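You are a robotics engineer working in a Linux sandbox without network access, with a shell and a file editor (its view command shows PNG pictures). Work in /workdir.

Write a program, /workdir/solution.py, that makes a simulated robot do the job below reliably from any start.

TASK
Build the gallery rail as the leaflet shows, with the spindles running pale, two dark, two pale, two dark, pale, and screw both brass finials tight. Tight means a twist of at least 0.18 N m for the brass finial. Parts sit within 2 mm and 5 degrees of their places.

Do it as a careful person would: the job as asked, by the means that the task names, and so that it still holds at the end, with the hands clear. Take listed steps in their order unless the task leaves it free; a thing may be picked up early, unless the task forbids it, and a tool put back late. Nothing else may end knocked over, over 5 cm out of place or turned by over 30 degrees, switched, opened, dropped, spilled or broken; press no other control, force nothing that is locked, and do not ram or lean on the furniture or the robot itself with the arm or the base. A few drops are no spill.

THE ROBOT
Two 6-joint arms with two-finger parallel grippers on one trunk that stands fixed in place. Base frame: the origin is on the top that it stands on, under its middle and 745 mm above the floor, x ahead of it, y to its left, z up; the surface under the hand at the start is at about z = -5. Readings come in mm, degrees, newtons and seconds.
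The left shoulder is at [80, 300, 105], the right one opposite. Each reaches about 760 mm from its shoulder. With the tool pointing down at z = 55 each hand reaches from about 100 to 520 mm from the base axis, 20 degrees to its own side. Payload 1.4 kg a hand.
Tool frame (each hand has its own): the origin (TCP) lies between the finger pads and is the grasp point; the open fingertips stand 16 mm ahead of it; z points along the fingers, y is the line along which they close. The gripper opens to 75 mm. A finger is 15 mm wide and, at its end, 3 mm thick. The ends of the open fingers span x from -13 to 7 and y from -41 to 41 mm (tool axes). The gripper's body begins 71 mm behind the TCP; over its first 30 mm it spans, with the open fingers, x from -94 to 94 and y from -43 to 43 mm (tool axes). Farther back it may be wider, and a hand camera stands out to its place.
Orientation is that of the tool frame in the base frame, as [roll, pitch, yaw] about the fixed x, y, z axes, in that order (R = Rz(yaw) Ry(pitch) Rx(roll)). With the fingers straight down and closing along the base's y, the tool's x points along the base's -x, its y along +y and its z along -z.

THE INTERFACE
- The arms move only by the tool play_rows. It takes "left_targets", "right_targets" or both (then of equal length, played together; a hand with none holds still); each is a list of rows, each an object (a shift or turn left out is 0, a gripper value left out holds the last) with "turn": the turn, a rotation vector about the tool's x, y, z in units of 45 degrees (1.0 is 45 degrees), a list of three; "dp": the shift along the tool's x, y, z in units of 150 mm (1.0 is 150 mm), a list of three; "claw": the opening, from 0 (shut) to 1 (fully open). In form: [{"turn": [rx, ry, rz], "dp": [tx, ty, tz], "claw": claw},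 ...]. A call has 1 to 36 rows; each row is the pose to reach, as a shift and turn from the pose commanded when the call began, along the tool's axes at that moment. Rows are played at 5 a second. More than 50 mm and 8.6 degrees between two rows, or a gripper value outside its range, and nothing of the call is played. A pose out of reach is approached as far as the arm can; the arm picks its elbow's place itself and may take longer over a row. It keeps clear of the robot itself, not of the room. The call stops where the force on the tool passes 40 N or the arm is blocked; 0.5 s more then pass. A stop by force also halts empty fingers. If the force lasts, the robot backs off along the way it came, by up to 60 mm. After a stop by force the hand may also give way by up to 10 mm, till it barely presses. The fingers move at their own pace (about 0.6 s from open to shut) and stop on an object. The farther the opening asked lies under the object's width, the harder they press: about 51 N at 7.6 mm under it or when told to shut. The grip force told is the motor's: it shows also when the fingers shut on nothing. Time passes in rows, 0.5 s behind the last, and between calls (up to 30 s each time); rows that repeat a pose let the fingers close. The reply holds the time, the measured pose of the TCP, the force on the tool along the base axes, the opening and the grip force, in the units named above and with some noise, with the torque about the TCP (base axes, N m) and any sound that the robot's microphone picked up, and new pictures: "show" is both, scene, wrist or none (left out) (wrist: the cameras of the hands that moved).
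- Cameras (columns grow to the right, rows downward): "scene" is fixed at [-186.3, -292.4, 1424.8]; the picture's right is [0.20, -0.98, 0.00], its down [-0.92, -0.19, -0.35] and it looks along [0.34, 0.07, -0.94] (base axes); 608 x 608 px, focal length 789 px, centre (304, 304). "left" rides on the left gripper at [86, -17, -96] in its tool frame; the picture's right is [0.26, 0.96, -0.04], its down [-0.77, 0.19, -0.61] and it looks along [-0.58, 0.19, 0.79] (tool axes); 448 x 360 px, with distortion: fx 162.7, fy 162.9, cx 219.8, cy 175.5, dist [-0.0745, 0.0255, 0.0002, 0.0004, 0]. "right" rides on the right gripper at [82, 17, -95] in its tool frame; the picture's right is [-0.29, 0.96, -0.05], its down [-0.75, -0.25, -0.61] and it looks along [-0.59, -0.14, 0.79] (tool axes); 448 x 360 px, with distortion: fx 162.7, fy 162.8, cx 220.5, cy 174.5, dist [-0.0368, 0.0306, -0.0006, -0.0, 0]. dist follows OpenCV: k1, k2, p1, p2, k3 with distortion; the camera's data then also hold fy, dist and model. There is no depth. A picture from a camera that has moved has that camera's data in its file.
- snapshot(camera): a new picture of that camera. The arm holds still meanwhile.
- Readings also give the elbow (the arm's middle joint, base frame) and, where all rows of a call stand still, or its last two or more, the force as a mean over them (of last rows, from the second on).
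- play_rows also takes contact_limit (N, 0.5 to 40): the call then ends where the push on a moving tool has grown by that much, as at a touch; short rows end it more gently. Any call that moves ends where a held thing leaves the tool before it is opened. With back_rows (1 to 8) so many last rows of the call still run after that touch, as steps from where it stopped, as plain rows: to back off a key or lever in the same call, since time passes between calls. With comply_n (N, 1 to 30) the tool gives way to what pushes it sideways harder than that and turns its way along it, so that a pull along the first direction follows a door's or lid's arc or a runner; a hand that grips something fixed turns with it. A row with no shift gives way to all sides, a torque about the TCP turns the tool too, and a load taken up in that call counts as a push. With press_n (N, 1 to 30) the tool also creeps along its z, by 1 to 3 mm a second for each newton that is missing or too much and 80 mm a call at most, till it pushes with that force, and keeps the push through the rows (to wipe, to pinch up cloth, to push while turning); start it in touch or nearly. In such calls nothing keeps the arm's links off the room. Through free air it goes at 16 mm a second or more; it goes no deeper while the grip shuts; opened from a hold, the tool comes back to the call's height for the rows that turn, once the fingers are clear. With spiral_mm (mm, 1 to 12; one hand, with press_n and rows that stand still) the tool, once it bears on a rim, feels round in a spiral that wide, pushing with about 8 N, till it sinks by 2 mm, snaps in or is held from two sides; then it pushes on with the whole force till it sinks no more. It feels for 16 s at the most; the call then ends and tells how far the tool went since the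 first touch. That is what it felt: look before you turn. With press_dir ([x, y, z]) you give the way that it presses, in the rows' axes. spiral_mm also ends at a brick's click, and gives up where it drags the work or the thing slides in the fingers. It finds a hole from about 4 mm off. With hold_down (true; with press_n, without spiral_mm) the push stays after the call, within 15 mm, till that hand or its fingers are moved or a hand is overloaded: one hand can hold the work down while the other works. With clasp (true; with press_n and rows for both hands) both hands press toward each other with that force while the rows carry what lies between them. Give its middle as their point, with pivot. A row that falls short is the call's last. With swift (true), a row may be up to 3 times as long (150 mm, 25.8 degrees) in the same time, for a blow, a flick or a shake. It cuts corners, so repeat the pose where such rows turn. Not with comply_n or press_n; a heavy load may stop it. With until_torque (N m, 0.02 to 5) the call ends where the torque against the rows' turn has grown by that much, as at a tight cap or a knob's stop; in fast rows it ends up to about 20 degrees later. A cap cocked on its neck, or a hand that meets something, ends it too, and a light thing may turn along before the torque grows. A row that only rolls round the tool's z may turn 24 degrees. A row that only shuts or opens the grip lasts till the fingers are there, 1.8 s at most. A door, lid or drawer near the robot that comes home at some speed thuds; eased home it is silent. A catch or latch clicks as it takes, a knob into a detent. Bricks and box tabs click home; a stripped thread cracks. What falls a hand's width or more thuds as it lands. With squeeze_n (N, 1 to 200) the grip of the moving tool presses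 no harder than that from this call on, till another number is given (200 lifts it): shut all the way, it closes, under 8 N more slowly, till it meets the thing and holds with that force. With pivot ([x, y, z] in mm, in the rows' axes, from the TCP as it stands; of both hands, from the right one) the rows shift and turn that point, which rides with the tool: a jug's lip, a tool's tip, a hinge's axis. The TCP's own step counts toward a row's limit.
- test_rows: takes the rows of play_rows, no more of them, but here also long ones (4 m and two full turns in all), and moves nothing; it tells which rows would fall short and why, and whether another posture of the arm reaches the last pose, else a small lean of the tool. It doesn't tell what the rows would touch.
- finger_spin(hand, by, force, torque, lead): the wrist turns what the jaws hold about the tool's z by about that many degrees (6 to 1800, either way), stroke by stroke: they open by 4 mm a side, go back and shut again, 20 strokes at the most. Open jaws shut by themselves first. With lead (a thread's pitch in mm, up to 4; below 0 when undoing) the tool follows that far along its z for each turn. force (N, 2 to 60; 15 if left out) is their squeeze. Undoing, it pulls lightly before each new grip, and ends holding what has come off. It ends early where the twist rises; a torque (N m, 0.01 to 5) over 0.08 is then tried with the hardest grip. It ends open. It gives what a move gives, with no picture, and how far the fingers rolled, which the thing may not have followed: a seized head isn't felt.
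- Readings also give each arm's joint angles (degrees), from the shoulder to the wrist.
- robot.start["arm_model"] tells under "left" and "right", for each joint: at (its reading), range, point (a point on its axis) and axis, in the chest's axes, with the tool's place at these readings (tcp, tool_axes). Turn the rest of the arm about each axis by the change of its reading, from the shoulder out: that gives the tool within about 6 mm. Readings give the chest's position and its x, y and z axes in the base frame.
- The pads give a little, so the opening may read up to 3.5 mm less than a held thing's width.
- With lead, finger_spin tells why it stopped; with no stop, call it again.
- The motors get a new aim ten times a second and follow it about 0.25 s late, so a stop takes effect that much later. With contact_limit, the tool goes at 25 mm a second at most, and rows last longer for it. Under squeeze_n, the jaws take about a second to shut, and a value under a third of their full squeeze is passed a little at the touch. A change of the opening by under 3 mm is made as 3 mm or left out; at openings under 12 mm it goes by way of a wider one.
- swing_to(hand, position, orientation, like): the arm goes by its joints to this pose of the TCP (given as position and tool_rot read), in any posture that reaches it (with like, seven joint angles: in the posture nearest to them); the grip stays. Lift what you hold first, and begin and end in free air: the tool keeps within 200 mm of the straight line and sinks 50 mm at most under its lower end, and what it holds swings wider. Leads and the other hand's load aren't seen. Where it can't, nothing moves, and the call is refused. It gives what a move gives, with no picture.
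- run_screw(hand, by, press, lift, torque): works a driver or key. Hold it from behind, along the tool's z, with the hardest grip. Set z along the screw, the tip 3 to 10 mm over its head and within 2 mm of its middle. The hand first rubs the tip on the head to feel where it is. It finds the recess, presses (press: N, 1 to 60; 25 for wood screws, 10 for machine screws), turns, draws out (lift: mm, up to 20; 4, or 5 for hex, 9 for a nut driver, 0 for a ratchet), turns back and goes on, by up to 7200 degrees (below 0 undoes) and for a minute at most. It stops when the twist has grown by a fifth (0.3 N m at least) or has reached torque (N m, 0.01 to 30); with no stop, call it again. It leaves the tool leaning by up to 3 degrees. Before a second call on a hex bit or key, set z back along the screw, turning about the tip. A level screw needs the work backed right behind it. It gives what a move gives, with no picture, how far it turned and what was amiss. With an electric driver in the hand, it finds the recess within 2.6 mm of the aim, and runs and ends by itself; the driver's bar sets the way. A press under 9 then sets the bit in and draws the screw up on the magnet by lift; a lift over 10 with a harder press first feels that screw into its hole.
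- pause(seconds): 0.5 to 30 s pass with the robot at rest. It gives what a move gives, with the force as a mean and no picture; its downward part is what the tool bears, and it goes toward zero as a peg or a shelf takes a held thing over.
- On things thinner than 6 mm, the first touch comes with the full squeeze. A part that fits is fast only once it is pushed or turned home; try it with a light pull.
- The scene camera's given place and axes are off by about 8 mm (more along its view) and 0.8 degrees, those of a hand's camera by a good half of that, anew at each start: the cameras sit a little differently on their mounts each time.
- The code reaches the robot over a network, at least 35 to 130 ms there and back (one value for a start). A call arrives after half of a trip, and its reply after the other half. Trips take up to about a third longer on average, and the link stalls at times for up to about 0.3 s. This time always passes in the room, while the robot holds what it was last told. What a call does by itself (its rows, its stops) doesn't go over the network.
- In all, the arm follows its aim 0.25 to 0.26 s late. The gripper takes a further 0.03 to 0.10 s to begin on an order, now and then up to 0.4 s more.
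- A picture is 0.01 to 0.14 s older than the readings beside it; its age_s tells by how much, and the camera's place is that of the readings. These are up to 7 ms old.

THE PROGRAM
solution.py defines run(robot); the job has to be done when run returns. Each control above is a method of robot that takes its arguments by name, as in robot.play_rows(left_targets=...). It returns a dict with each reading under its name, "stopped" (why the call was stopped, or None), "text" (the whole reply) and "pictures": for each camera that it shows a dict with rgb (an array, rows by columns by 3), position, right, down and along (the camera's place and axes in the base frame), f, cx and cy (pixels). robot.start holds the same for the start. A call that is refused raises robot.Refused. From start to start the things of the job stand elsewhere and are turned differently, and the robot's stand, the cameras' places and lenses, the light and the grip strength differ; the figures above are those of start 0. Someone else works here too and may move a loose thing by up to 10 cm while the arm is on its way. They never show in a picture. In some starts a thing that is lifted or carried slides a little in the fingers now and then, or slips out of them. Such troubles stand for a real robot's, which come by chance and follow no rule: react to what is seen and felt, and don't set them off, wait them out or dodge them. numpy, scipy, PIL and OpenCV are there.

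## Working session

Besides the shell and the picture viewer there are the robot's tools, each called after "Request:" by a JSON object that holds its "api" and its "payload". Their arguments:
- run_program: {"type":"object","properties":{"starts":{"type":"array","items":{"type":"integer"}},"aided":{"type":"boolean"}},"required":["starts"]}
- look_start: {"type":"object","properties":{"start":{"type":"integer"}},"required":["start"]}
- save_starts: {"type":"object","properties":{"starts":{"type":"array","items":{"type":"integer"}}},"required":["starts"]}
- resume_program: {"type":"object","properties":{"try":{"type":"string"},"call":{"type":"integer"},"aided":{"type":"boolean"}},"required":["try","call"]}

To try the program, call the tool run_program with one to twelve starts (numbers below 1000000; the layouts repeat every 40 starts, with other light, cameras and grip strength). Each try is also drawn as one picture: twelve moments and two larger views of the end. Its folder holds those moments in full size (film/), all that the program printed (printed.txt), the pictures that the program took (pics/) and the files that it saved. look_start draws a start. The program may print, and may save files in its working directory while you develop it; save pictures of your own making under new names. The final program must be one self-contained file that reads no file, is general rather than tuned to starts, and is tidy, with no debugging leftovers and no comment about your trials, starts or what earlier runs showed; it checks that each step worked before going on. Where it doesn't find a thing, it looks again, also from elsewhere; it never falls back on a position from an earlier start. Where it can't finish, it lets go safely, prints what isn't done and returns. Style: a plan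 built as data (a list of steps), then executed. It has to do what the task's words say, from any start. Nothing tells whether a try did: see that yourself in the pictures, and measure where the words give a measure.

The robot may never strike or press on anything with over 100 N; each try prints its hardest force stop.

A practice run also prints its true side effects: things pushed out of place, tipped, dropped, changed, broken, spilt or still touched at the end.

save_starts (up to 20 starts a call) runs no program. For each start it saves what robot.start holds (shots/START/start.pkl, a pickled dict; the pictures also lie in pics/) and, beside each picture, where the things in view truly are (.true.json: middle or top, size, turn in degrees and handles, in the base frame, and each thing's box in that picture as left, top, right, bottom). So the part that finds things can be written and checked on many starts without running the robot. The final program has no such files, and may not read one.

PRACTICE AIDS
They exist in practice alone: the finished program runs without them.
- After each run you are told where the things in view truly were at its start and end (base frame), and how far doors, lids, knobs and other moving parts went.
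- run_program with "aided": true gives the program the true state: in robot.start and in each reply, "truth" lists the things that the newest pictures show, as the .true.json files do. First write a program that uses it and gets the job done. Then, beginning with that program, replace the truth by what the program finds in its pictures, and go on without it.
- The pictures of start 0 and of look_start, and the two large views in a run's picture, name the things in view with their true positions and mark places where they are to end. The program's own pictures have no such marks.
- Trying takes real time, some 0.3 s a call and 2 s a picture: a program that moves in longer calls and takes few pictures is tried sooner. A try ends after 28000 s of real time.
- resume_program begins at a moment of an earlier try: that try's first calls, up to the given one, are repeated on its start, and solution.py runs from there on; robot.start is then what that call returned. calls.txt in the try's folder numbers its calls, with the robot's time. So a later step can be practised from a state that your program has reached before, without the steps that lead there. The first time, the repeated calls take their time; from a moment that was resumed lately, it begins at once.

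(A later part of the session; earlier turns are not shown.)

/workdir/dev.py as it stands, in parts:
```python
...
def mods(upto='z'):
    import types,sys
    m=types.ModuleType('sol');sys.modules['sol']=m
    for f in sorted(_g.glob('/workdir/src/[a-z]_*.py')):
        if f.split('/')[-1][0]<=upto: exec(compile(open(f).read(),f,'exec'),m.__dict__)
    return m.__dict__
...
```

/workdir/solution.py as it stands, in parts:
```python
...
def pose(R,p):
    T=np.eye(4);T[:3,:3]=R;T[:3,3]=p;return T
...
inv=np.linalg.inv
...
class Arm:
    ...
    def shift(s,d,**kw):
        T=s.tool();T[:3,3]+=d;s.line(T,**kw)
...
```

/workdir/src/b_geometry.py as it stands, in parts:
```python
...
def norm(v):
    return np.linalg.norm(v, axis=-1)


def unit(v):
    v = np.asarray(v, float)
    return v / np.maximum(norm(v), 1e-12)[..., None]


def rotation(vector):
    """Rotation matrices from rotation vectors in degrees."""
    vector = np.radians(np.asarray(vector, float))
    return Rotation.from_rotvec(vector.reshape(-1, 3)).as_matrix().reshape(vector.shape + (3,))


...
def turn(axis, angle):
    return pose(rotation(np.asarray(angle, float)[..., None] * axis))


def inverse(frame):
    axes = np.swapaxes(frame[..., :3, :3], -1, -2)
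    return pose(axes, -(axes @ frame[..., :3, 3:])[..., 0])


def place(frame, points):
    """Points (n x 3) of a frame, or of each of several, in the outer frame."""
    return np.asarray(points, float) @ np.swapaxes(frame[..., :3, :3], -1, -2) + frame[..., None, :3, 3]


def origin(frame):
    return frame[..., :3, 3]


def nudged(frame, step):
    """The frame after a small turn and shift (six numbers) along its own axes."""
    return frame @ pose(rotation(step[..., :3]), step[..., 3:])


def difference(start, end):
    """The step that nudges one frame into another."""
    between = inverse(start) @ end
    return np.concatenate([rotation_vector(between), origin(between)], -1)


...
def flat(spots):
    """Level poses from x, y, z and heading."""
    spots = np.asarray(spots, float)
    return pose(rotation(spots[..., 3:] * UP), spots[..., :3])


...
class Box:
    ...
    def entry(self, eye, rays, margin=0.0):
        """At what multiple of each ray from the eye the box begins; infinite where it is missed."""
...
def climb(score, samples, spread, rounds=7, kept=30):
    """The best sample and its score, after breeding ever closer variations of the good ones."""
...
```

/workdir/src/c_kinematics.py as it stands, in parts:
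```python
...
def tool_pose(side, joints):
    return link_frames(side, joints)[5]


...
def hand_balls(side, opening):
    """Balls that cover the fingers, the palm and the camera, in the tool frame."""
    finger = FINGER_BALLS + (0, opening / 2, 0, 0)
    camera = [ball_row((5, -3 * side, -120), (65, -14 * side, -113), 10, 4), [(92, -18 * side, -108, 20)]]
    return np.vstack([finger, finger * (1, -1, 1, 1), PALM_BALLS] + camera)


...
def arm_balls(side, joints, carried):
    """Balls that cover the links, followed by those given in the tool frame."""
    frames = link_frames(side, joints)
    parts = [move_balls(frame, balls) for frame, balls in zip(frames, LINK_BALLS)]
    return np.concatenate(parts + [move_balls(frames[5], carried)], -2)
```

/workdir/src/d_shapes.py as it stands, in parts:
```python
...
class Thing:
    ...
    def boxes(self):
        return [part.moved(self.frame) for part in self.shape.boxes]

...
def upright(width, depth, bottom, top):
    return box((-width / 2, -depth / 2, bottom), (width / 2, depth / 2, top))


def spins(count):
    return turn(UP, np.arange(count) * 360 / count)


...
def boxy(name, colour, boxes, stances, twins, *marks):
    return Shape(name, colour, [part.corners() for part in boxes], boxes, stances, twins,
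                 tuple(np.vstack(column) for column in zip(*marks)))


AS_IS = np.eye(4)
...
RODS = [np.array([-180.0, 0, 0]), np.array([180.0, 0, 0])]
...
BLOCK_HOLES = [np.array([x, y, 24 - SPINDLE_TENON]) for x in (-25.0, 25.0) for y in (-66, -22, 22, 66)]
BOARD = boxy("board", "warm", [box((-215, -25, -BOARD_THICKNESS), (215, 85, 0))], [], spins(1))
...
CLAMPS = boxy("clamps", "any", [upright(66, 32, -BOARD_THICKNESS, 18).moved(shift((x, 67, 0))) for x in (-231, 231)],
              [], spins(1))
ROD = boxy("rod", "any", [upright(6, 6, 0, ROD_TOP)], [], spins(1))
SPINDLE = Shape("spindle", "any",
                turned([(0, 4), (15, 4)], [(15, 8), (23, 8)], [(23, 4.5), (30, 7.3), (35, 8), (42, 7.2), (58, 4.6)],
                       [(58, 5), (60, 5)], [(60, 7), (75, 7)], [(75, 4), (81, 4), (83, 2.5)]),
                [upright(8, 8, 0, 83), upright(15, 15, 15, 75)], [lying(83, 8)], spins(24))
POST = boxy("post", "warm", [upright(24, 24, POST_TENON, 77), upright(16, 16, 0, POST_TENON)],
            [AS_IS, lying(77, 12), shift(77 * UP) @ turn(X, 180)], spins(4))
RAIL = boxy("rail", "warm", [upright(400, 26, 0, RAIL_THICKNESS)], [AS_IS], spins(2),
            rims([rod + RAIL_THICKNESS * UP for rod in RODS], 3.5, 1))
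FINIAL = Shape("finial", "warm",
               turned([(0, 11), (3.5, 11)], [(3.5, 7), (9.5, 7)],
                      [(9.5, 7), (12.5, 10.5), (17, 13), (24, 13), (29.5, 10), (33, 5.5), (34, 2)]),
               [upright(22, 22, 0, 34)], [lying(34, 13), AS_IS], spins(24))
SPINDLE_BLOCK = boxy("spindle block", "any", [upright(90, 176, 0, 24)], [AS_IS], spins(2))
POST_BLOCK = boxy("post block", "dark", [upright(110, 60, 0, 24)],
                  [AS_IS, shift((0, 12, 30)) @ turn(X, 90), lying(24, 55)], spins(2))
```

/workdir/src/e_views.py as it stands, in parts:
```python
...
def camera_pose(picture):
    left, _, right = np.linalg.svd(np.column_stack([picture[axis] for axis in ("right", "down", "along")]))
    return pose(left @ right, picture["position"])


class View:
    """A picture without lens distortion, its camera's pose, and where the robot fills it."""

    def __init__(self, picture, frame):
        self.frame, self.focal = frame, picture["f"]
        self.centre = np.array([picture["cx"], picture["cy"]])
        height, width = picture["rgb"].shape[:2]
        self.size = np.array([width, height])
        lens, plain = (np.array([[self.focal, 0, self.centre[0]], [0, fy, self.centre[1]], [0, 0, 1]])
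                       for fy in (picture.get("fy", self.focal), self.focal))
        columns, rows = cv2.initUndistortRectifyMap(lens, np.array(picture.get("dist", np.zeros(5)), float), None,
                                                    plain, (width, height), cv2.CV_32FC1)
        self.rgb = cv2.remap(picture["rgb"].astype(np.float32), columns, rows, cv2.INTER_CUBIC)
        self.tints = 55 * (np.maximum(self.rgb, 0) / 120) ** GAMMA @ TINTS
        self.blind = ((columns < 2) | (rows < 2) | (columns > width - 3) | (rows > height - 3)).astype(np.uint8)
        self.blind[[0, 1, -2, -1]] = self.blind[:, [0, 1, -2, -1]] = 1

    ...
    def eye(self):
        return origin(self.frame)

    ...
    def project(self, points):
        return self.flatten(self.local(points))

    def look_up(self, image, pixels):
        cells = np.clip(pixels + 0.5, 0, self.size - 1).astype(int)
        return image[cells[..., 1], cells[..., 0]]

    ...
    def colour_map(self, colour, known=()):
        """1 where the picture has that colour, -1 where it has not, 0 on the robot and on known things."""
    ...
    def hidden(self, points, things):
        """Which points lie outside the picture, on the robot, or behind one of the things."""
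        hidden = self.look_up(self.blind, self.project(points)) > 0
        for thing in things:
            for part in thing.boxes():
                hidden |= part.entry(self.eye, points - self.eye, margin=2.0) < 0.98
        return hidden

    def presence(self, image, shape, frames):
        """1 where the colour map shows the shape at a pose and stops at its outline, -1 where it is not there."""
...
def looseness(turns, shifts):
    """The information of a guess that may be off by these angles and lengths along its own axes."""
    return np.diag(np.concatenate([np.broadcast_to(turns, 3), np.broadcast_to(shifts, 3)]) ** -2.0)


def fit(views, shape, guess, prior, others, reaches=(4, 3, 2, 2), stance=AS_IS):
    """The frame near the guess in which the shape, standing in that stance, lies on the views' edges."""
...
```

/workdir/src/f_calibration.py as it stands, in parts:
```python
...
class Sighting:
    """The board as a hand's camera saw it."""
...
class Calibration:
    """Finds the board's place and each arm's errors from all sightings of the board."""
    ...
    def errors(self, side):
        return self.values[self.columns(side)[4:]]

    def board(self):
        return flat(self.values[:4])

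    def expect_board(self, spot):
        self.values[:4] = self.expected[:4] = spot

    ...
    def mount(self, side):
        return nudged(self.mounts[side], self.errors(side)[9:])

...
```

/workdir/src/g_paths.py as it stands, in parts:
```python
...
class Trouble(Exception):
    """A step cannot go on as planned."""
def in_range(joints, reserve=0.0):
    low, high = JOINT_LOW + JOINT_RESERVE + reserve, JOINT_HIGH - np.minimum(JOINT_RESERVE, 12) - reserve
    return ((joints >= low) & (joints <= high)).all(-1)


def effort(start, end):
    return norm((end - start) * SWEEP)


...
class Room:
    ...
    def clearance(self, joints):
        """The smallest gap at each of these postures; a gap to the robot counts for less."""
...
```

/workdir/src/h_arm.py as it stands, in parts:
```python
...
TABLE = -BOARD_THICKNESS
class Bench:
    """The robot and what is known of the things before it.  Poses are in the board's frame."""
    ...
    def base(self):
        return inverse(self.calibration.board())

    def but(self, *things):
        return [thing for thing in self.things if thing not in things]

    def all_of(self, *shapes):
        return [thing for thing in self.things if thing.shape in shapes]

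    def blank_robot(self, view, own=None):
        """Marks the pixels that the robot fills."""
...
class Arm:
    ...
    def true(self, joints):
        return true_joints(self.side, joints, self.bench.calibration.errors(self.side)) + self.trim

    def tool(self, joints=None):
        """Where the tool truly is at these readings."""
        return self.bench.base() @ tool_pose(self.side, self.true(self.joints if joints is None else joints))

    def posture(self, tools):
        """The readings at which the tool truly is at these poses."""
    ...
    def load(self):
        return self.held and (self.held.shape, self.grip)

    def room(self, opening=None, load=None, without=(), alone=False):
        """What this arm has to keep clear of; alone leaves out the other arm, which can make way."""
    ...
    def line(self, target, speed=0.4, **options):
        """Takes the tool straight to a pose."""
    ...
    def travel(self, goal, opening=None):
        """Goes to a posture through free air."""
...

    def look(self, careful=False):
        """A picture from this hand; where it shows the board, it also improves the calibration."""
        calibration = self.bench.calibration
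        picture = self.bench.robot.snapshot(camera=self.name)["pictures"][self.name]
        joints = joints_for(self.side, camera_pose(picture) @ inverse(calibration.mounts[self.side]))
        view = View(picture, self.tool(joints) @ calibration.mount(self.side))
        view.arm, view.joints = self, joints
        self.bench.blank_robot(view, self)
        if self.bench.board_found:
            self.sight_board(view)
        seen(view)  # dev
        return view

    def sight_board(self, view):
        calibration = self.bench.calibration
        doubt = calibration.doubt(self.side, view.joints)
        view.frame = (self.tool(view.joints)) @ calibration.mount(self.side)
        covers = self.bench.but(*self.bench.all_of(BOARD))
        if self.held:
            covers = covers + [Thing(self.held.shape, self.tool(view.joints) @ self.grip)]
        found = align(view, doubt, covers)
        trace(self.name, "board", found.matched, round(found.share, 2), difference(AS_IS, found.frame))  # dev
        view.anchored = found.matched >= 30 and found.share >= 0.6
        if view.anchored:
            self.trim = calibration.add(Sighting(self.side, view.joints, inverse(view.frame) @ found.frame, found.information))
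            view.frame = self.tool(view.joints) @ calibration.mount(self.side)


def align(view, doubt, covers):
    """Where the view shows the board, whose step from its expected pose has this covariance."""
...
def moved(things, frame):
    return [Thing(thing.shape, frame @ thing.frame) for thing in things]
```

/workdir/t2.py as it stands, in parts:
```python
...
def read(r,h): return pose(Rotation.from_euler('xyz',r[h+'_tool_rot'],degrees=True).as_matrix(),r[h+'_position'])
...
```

View /workdir/v/a.png

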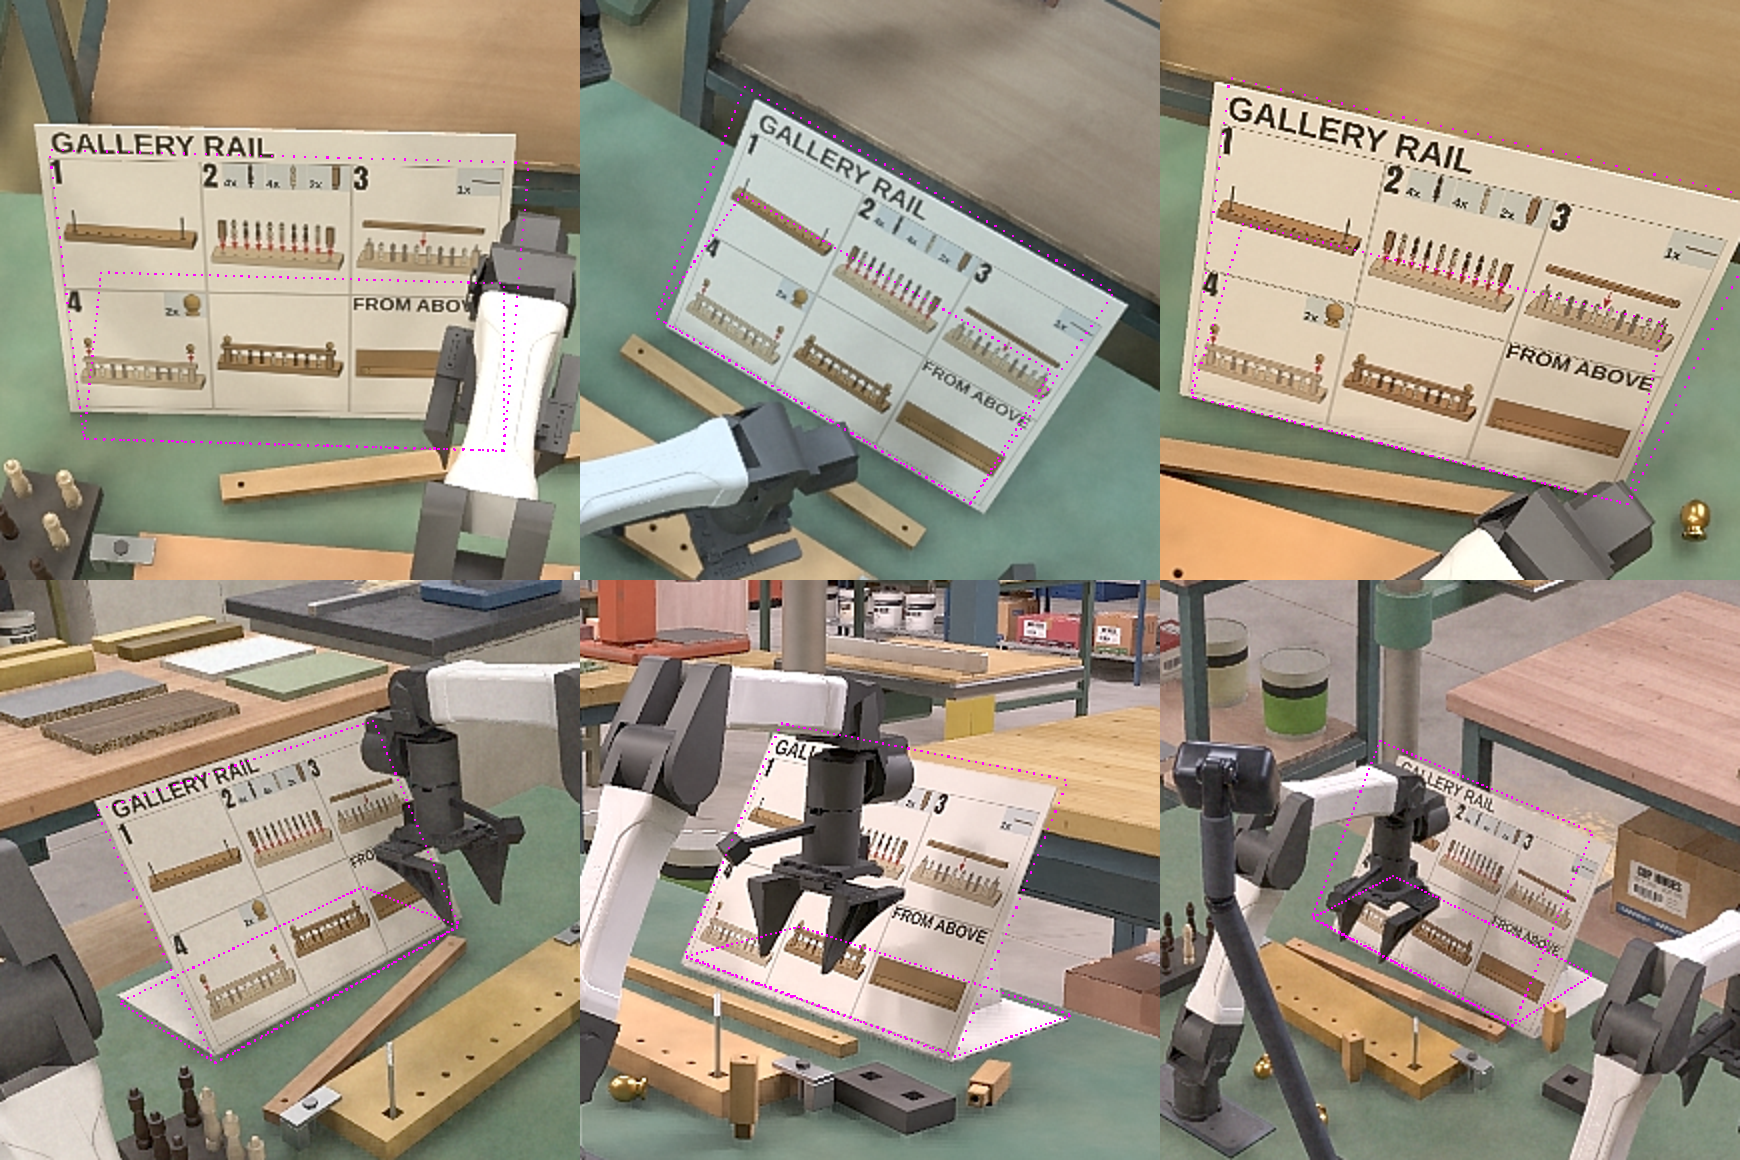

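```bash
cd /workdir && df -h . | tail -1 && cat >> src/d_shapes.py <<'E'
LEAFLET = boxy("leaflet", "bright", [upright(420, 4, 0, 304)], [turn(X, -30)], spins(1))
LEAFLET.boxes.append(box((-210, 0, 0), (210, 195, 6)).moved(turn(X, 30)))
E
cat > src/i_survey.py <<'E'

# ----------------------------------------------------------------------------- finding things

LOOKOUT = np.array([0.0, -28, 112, 84, 90, 0])
SWINGS = (55, 0, -55)
LOOSE_THINGS = ((LEAFLET, 1), (RAIL, 1), (SPINDLE_BLOCK, 1), (POST_BLOCK, 1), (POST, 2), (FINIAL, 2))
WORK_AREA = np.array([[-120.0, -900], [850, 900]])
RESTING = looseness((0.3, 0.3, 10), (10, 10, 1.5))


def lookout(swing):
    return LOOKOUT + swing * np.eye(6)[0]


def sweep(bench, swings=SWINGS):
    """Pictures all round each arm, from close above its own foot; the arms end parked."""
    views = []
    for arm in bench.arms:
        for swing in swings:
            arm.travel(lookout(swing), FULL_OPENING if arm.held is None else None)
            views.append(arm.look())
    return views


def overview(bench):
    """The scene camera's picture, set right by the board."""
    picture = bench.robot.snapshot(camera="scene")["pictures"]["scene"]
    view = View(picture, bench.base() @ camera_pose(picture))
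    bench.blank_robot(view)
    if bench.board_found:
        slopes = difference(AS_IS, view.frame @ inverse(nudged(view.frame, np.eye(6) * 0.01))).T / 0.01
        doubt = slopes @ np.linalg.inv(looseness(0.8, 9)) @ slopes.T
        view.frame = inverse(align(view, doubt, bench.but(*bench.all_of(BOARD))).frame) @ view.frame
    seen(view)  # dev
    return view


def strewn(bench, count):
    """Random spots (x, y, z, heading) on the table before the robot."""
    spots = RANDOM.uniform([*WORK_AREA[0], 0, -180], [*WORK_AREA[1], 0, 180], (count, 4))
    spots[:, :2], spots[:, 2] = place(bench.base(), spots[:, :3])[:, :2], TABLE
    return spots


def scattered(centre, reach, count):
    return RANDOM.uniform([-reach, -reach, 0, -180], [reach, reach, 0, 180], (count, 4)) + (*centre[:2], TABLE, 0)


def search(views, shape, known, spots):
    """The spot and stance in which the views show the shape best, and how clearly (up to 1 a view)."""
    images = [view.colour_map(shape.colour, known) for view in views]
    spread = np.array([1, 1, 0, 0]) * np.median(shape.size) / 4 + [2, 2, 0, 1200 / shape.size.max()]
    found = []
    for stance in shape.stances:
        def score(spots):
            return sum(view.presence(image, shape, flat(spots) @ stance) for view, image in zip(views, images))

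        cores = place(flat(spots) @ stance, shape.middle + (shape.inside[:8] - shape.middle) / 2)
        promise = sum(view.look_up(image, view.project(cores)).mean(-1) for view, image in zip(views, images))
        spot, clarity = climb(score, spots[np.argsort(-promise)[:len(spots) // 25 + 100]], spread)
        found.append((clarity, spot, stance))
    return sorted(found, key=lambda each: -each[0])


def find_board(bench, views):
    """Makes the board the frame of everything; its row of holes is on the robot's side."""
    images = [view.colour_map("warm") for view in views]
    spots = RANDOM.uniform([100, -500, 0, -180], [600, 500, 0, 0], (6000, 4))
    spot, clarity = climb(lambda spots: sum(view.presence(image, BOARD, flat(spots)) for view, image in zip(views, images)),
                          spots, [20, 20, 0, 6])
    trace("board", spot, clarity)  # dev
    if clarity < 0.6:
        return False
    order = np.argsort([-view.presence(image, BOARD, flat([spot]))[0] for view, image in zip(views, images)])
    bench.calibration.expect_board(spot + bench.calibration.values[:4])
    bench.things = [Thing(BOARD, AS_IS), Thing(CLAMPS, AS_IS)] + [Thing(ROD, shift(rod)) for rod in RODS]
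    for view in (views[index] for index in order):
        if view.arm:
            view.arm.trim = np.zeros(6)
            view.arm.sight_board(view)
    bench.board_found = bool(bench.calibration.sightings)
    return bench.board_found


def viewpoints(arm, target, distances, without=(), count=2500):
    """Postures from which the hand's camera has a clear view of a point."""
    leans = RANDOM.normal(size=(count, 3)) * (22, 22, 0)
    tools = pose(rotation(leans)) @ turn(UP, RANDOM.uniform(-180, 180, count)) @ TOOL_DOWN
    cameras = tools @ arm.bench.calibration.mount(arm.side)
    ways = unit(RANDOM.uniform([-0.55, -0.7, 1], [0.55, -0.2, 1], (count, 3)))
    ways = (cameras[:, :3, :3] @ ways[..., None])[..., 0]
    eyes = target - ways * RANDOM.uniform(*distances, (count, 1))
    postures = arm.posture(shift(eyes - origin(cameras)) @ tools)
    good = in_range(postures, 4) & (ways[:, 2] < -0.55)
    for thing in arm.bench.but(*without):
        for part in thing.boxes():
            good &= part.entry(eyes, target - eyes, margin=6) > 0.97
    postures, eyes = postures[good], eyes[good]
    if len(postures):
        good = arm.room(FULL_OPENING, arm.load(), alone=True).clearance(arm.true(postures)) > 2 * TRAVEL_GAP
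        postures, eyes = postures[good], eyes[good]
    return postures, eyes


def calibrate(bench, arm, count=6):
    """Looks at the board from postures that differ as much as they can."""
    views = []
    for _ in range(count):
        targets = [point + 20 * Y for point in (RODS[0] * 0.7, 0 * X, RODS[1] * 0.7)]
        postures = np.vstack([viewpoints(arm, target + UP, (210, 330), count=1200)[0] for target in targets])
        postures = postures[origin(arm.tool(postures))[:, 2] > 130]
        if not len(postures):
            break
        earlier = np.array([each.joints for each in bench.calibration.sightings if each.side == arm.side] + [LOOKOUT])
        novelty = cdist(postures * (1, 1, 1, 1, 1.5, 0.7), earlier * (1, 1, 1, 1, 1.5, 0.7)).min(1)
        arm.travel(postures[(novelty - effort(arm.joints, postures) / 40).argmax()])
        views.append(arm.look())
    arm.travel(lookout(SWINGS[-1]))
    return views


def refresh(bench, views):
    """Gives earlier hand pictures the benefit of the calibration as it now stands."""
    for view in views:
        if view.arm:
            view.arm.trim = np.zeros(6)
            view.frame = view.arm.tool(view.joints) @ bench.calibration.mount(view.arm.side)


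def pin_down(bench, views, shape, candidates, others):
    """Fits the shape's outline at each of the candidates, either way round; gives the best pose and fit."""
    fits = []
    for clarity, spot, stance in candidates:
        if clarity > max(0.3, candidates[0][0] - 0.35 * len(views)):
            endwise = abs(stance[2, 2]) < 0.5 and shape is not POST_BLOCK
            for swing in (0, 180) if endwise else (0, 30, 60) if shape is POST else (0,):
                result = fit(views, shape, flat(spot + (0, 0, 0, swing)), RESTING, others, (6, 4, 3, 2, 2), stance)
                fits.append((result.frame @ stance, result))
    return max(fits, key=lambda each: each[1].share * min(each[1].matched, 12), default=(None, None))


def take_stock(bench, views):
    """Finds all loose things in the views; gives the names of those that are missing."""
    bench.things = bench.all_of(BOARD, CLAMPS, ROD)
    missing = []
    for shape, count in LOOSE_THINGS:
        for _ in range(count):
            candidates = search(views, shape, bench.things, strewn(bench, 60000))
            clarity, spot, stance = candidates[0]
            trace(shape.name, round(clarity, 2), place(bench.calibration.board(), [spot[:3]])[0], [round(c[0], 2) for c in candidates])  # dev
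            if clarity < 0.9:
                missing.append(shape.name)
                continue
            showing = [view for view in views if view.arm and not view.hidden(spot[None, :3] + 30 * UP, bench.things)[0]]
            nearest = sorted(showing, key=lambda view: norm(view.eye - spot[:3]))[:4]
            frame, result = pin_down(bench, nearest, shape, candidates, bench.things)
            trace("   fit", result and (result.matched, round(result.share, 2)))  # dev
            bench.things.append(Thing(shape, frame if result and result.share > 0.5 else flat(spot) @ stance))
            if shape is SPINDLE_BLOCK:
                bench.things += [Thing(SPINDLE, bench.things[-1].frame @ shift(hole)) for hole in BLOCK_HOLES]
    return missing


def survey(bench):
    for arm in bench.arms:
        arm.line(shift((-25, 0, 45)) @ arm.tool(), speed=0.6)
    views = sweep(bench) + [overview(bench)]
    if not find_board(bench, views):
        views += sweep(bench, (80, 28, -28, -80))
        if not find_board(bench, views):
            raise Trouble("the board is nowhere to be seen")
    views = [view for view in views if view.arm] + [overview(bench)]
    refresh(bench, views)
    take_stock(bench, views)
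    for arm in bench.arms:
        views += calibrate(bench, arm)
    views = [view for view in views if view.arm] + [overview(bench)]
    refresh(bench, views)
    missing = take_stock(bench, views)
    trace("missing", missing, bench.calibration.values[:4], bench.calibration.errors(1), bench.calibration.errors(-1))  # dev
    return views
E
python3 - <<'E'
s=open('/workdir/src/e_views.py').read()
s=s.replace('''    def __init__(self, picture, frame):
        self.frame, self.focal = frame, picture["f"]
''','''    def __init__(self, picture, frame, arm=None, joints=None):
        self.frame, self.arm, self.joints, self.anchored = frame, arm, joints, False
        self.focal = picture["f"]
''')
open('/workdir/src/e_views.py','w').write(s)
s=open('/workdir/src/h_arm.py').read()
s=s.replace('''calibration.mount(self.side))
        view.arm, view.joints = self, joints
''','''calibration.mount(self.side), self, joints)
''').replace("def look(self, careful=False)","def look(self)").replace("view.frame = (self.tool(view.joints)) @","view.frame = self.tool(view.joints) @")
open('/workdir/src/h_arm.py','w').write(s)
E
cat > shim.py <<'E'

# ---- development harness (not part of the final program)
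import pickle, time, traceback, os
np.set_printoptions(suppress=True, linewidth=220, precision=2)
_T0 = time.time(); _REC = None; VIEWS = []
def trace(*a):
    print(f"[{_REC.count if _REC else 0} {_REC.clock if _REC else 0:.0f}s]", *a, flush=True)
def seen(view):
    if os.environ.get('KEEP'): VIEWS.append(view)
class Recorder:
    def __init__(s, robot):
        s.robot, s.start, s.Refused, s.log, s.count, s.clock, s.truth = robot, robot.start, robot.Refused, [], 0, 0, {}
    def __getattr__(s, name):
        def call(**kw):
            try: r = getattr(s.robot, name)(**kw)
            except s.Refused as e:
                s.log.append((name, kw, str(e))); raise
            s.log.append((name, kw, r)); s.count += 1; s.clock = r.get('clock', s.clock)
            if r.get('truth') is not None and r.get('pictures'): s.truth = r['truth']
            return r
        return call
def truth_of(bench, name):
    out = []
    for t in _REC.truth or []:
        if name in t['name'] and ('block' in name or 'block' not in t['name']):
            out.append((place(bench.base(), [t['centre']])[0], t['tilt'], t['yaw']))
    return out
SHAPES = {k: v for k, v in list(globals().items()) if isinstance(v, Shape)}
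def save_state(bench, tag, extra=None):
    nm = {id(v): k for k, v in SHAPES.items()}; c = bench.calibration
    th = lambda t: (nm[id(t.shape)], {k: v for k, v in t.__dict__.items() if k != 'shape'})
    st = dict(things=[th(t) for t in bench.things], arms=[(a.trim, a.held and th(a.held), a.grip) for a in bench.arms], extra=extra,
              cal={k: v for k, v in c.__dict__.items() if k != 'sightings'}, sightings=[tuple(x.__dict__.values()) for x in c.sightings],
              reply={k: v for k, v in bench.reply.items() if k != 'pictures'}, count=_REC.count, random=RANDOM.bit_generator.state,
              other={k: v for k, v in bench.__dict__.items() if k not in ('robot', 'reply', 'arms', 'calibration', 'things')})
    if not os.environ.get('REPLAY'): pickle.dump(st, open(f'state_{_REC.count}.pkl', 'wb'))
    trace('state', tag)
def load_state(robot, path):
    st = pickle.load(open(path, 'rb')); b = Bench.__new__(Bench); b.robot, b.reply = robot, st['reply']; b.__dict__.update(st['other'])
    def th(t):
        x = Thing(SHAPES[t[0]], None); x.__dict__.update(t[1]); return x
    b.arms = [Arm(b, n) for n in SIDES]; b.things = [th(t) for t in st['things']]
    for a, (trim, held, grip) in zip(b.arms, st['arms']): a.trim, a.held, a.grip = trim, held and th(held), grip
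    b.calibration = Calibration(None); b.calibration.__dict__.update(st['cal']); b.calibration.sightings = [Sighting(*x) for x in st['sightings']]
    RANDOM.bit_generator.state = st['random']; _REC.count = st['count']
    return b, st['extra']
_run = run
def run(robot):
    global _REC
    _REC = Recorder(robot)
    try: _run(_REC)
    except Exception: traceback.print_exc(file=__import__('sys').stdout)
    finally:
        trace('real', round(time.time() - _T0), 'cpu', round(time.process_time()))
        if not os.environ.get('REPLAY'): pickle.dump(dict(start=robot.start, log=_REC.log), open('log.pkl', 'wb'))
E
cat > build.py <<'E'
"""build.py final | build.py [experiment.py]"""
import sys,glob,re
parts=[open(f).read() for f in sorted(glob.glob('/workdir/src/[a-z]_*.py'))]
text='\n\n\n'.join(p.strip('\n') for p in parts)+'\n'
if sys.argv[1:]==['final']:
    text=''.join(l for l in text.splitlines(True) if not l.rstrip().endswith('# dev'))
else:
    for f in sys.argv[1:]: text+='\n\n'+open(f).read()
    text+=open('/workdir/shim.py').read()
compile(text,'solution.py','exec')
open('/workdir/solution.py','w').write(text);print(len(text.splitlines()),'lines')
E
cat > replay.py <<'E'
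"""replay(run_dir) runs solution.py against the recorded replies"""
import os,sys,types,pickle,glob
os.environ['REPLAY']='1'
class End(BaseException): pass
class Fake:
    class Refused(Exception): pass
    def __init__(s,D,first=0,last=None): s.start=D['start'];s.log=D['log'][:last];s.i=first
    def __getattr__(s,name):
        def call(**kw):
            if s.i>=len(s.log): raise End()
            n,k,r=s.log[s.i];s.i+=1
            if n!=name: print('DIVERGED',s.i,n,name);raise End()
            if isinstance(r,str): raise s.Refused(r)
            return r
        return call
def module():
    m=types.ModuleType('sol');sys.modules['sol']=m
    exec(compile(open('/workdir/solution.py').read(),'/workdir/solution.py','exec'),m.__dict__);return m.__dict__
def log(run): return pickle.load(open(glob.glob(f'/workdir/runs/{int(run):03d}_*/log.pkl')[0],'rb'))
def replay(run,G=None,first=0,last=None):
    G=G or module()
    try: G['run'](Fake(log(run),first,last))
    except End: pass
    return G
if __name__=='__main__': replay(sys.argv[1])
E
cat > exp/s1.py <<'E'
def run(robot):
    bench = Bench(robot)
    survey(bench)
    save_state(bench, 'survey')
E
python3 build.py exp/s1.py && python3 - <<'E'
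from dev import *
globals().update(mods('i'))
for q in ([0,-28,112,84,90,0],[0,-20,100,86,90,0],[0,-25,105,86,90,0]):
    T=tool_pose(1,np.array(q,float));print(q,origin(T),T[:3,2],origin(T@shift([86,-17,-96])), arm_balls(1,np.array(q,float),hand_balls(1,75))[:,0].max())
E
```

```text
/dev/vda        252G  1.7G   80G   3% /
1225 lines
[0, -28, 112, 84, 90, 0] [200.38 300.   179.13] [ 0.21  0.   -0.98] [ 96.3  283.   255.15] 269.7140289337472
[0, -20, 100, 86, 90, 0] [236.02 300.   210.86] [ 0.24  0.   -0.97] [129.35 283.   283.2 ] 302.76360387296154
[0, -25, 105, 86, 90, 0] [214.74 300.   202.04] [ 0.24  0.   -0.97] [108.07 283.   274.39] 281.48570061139344
```

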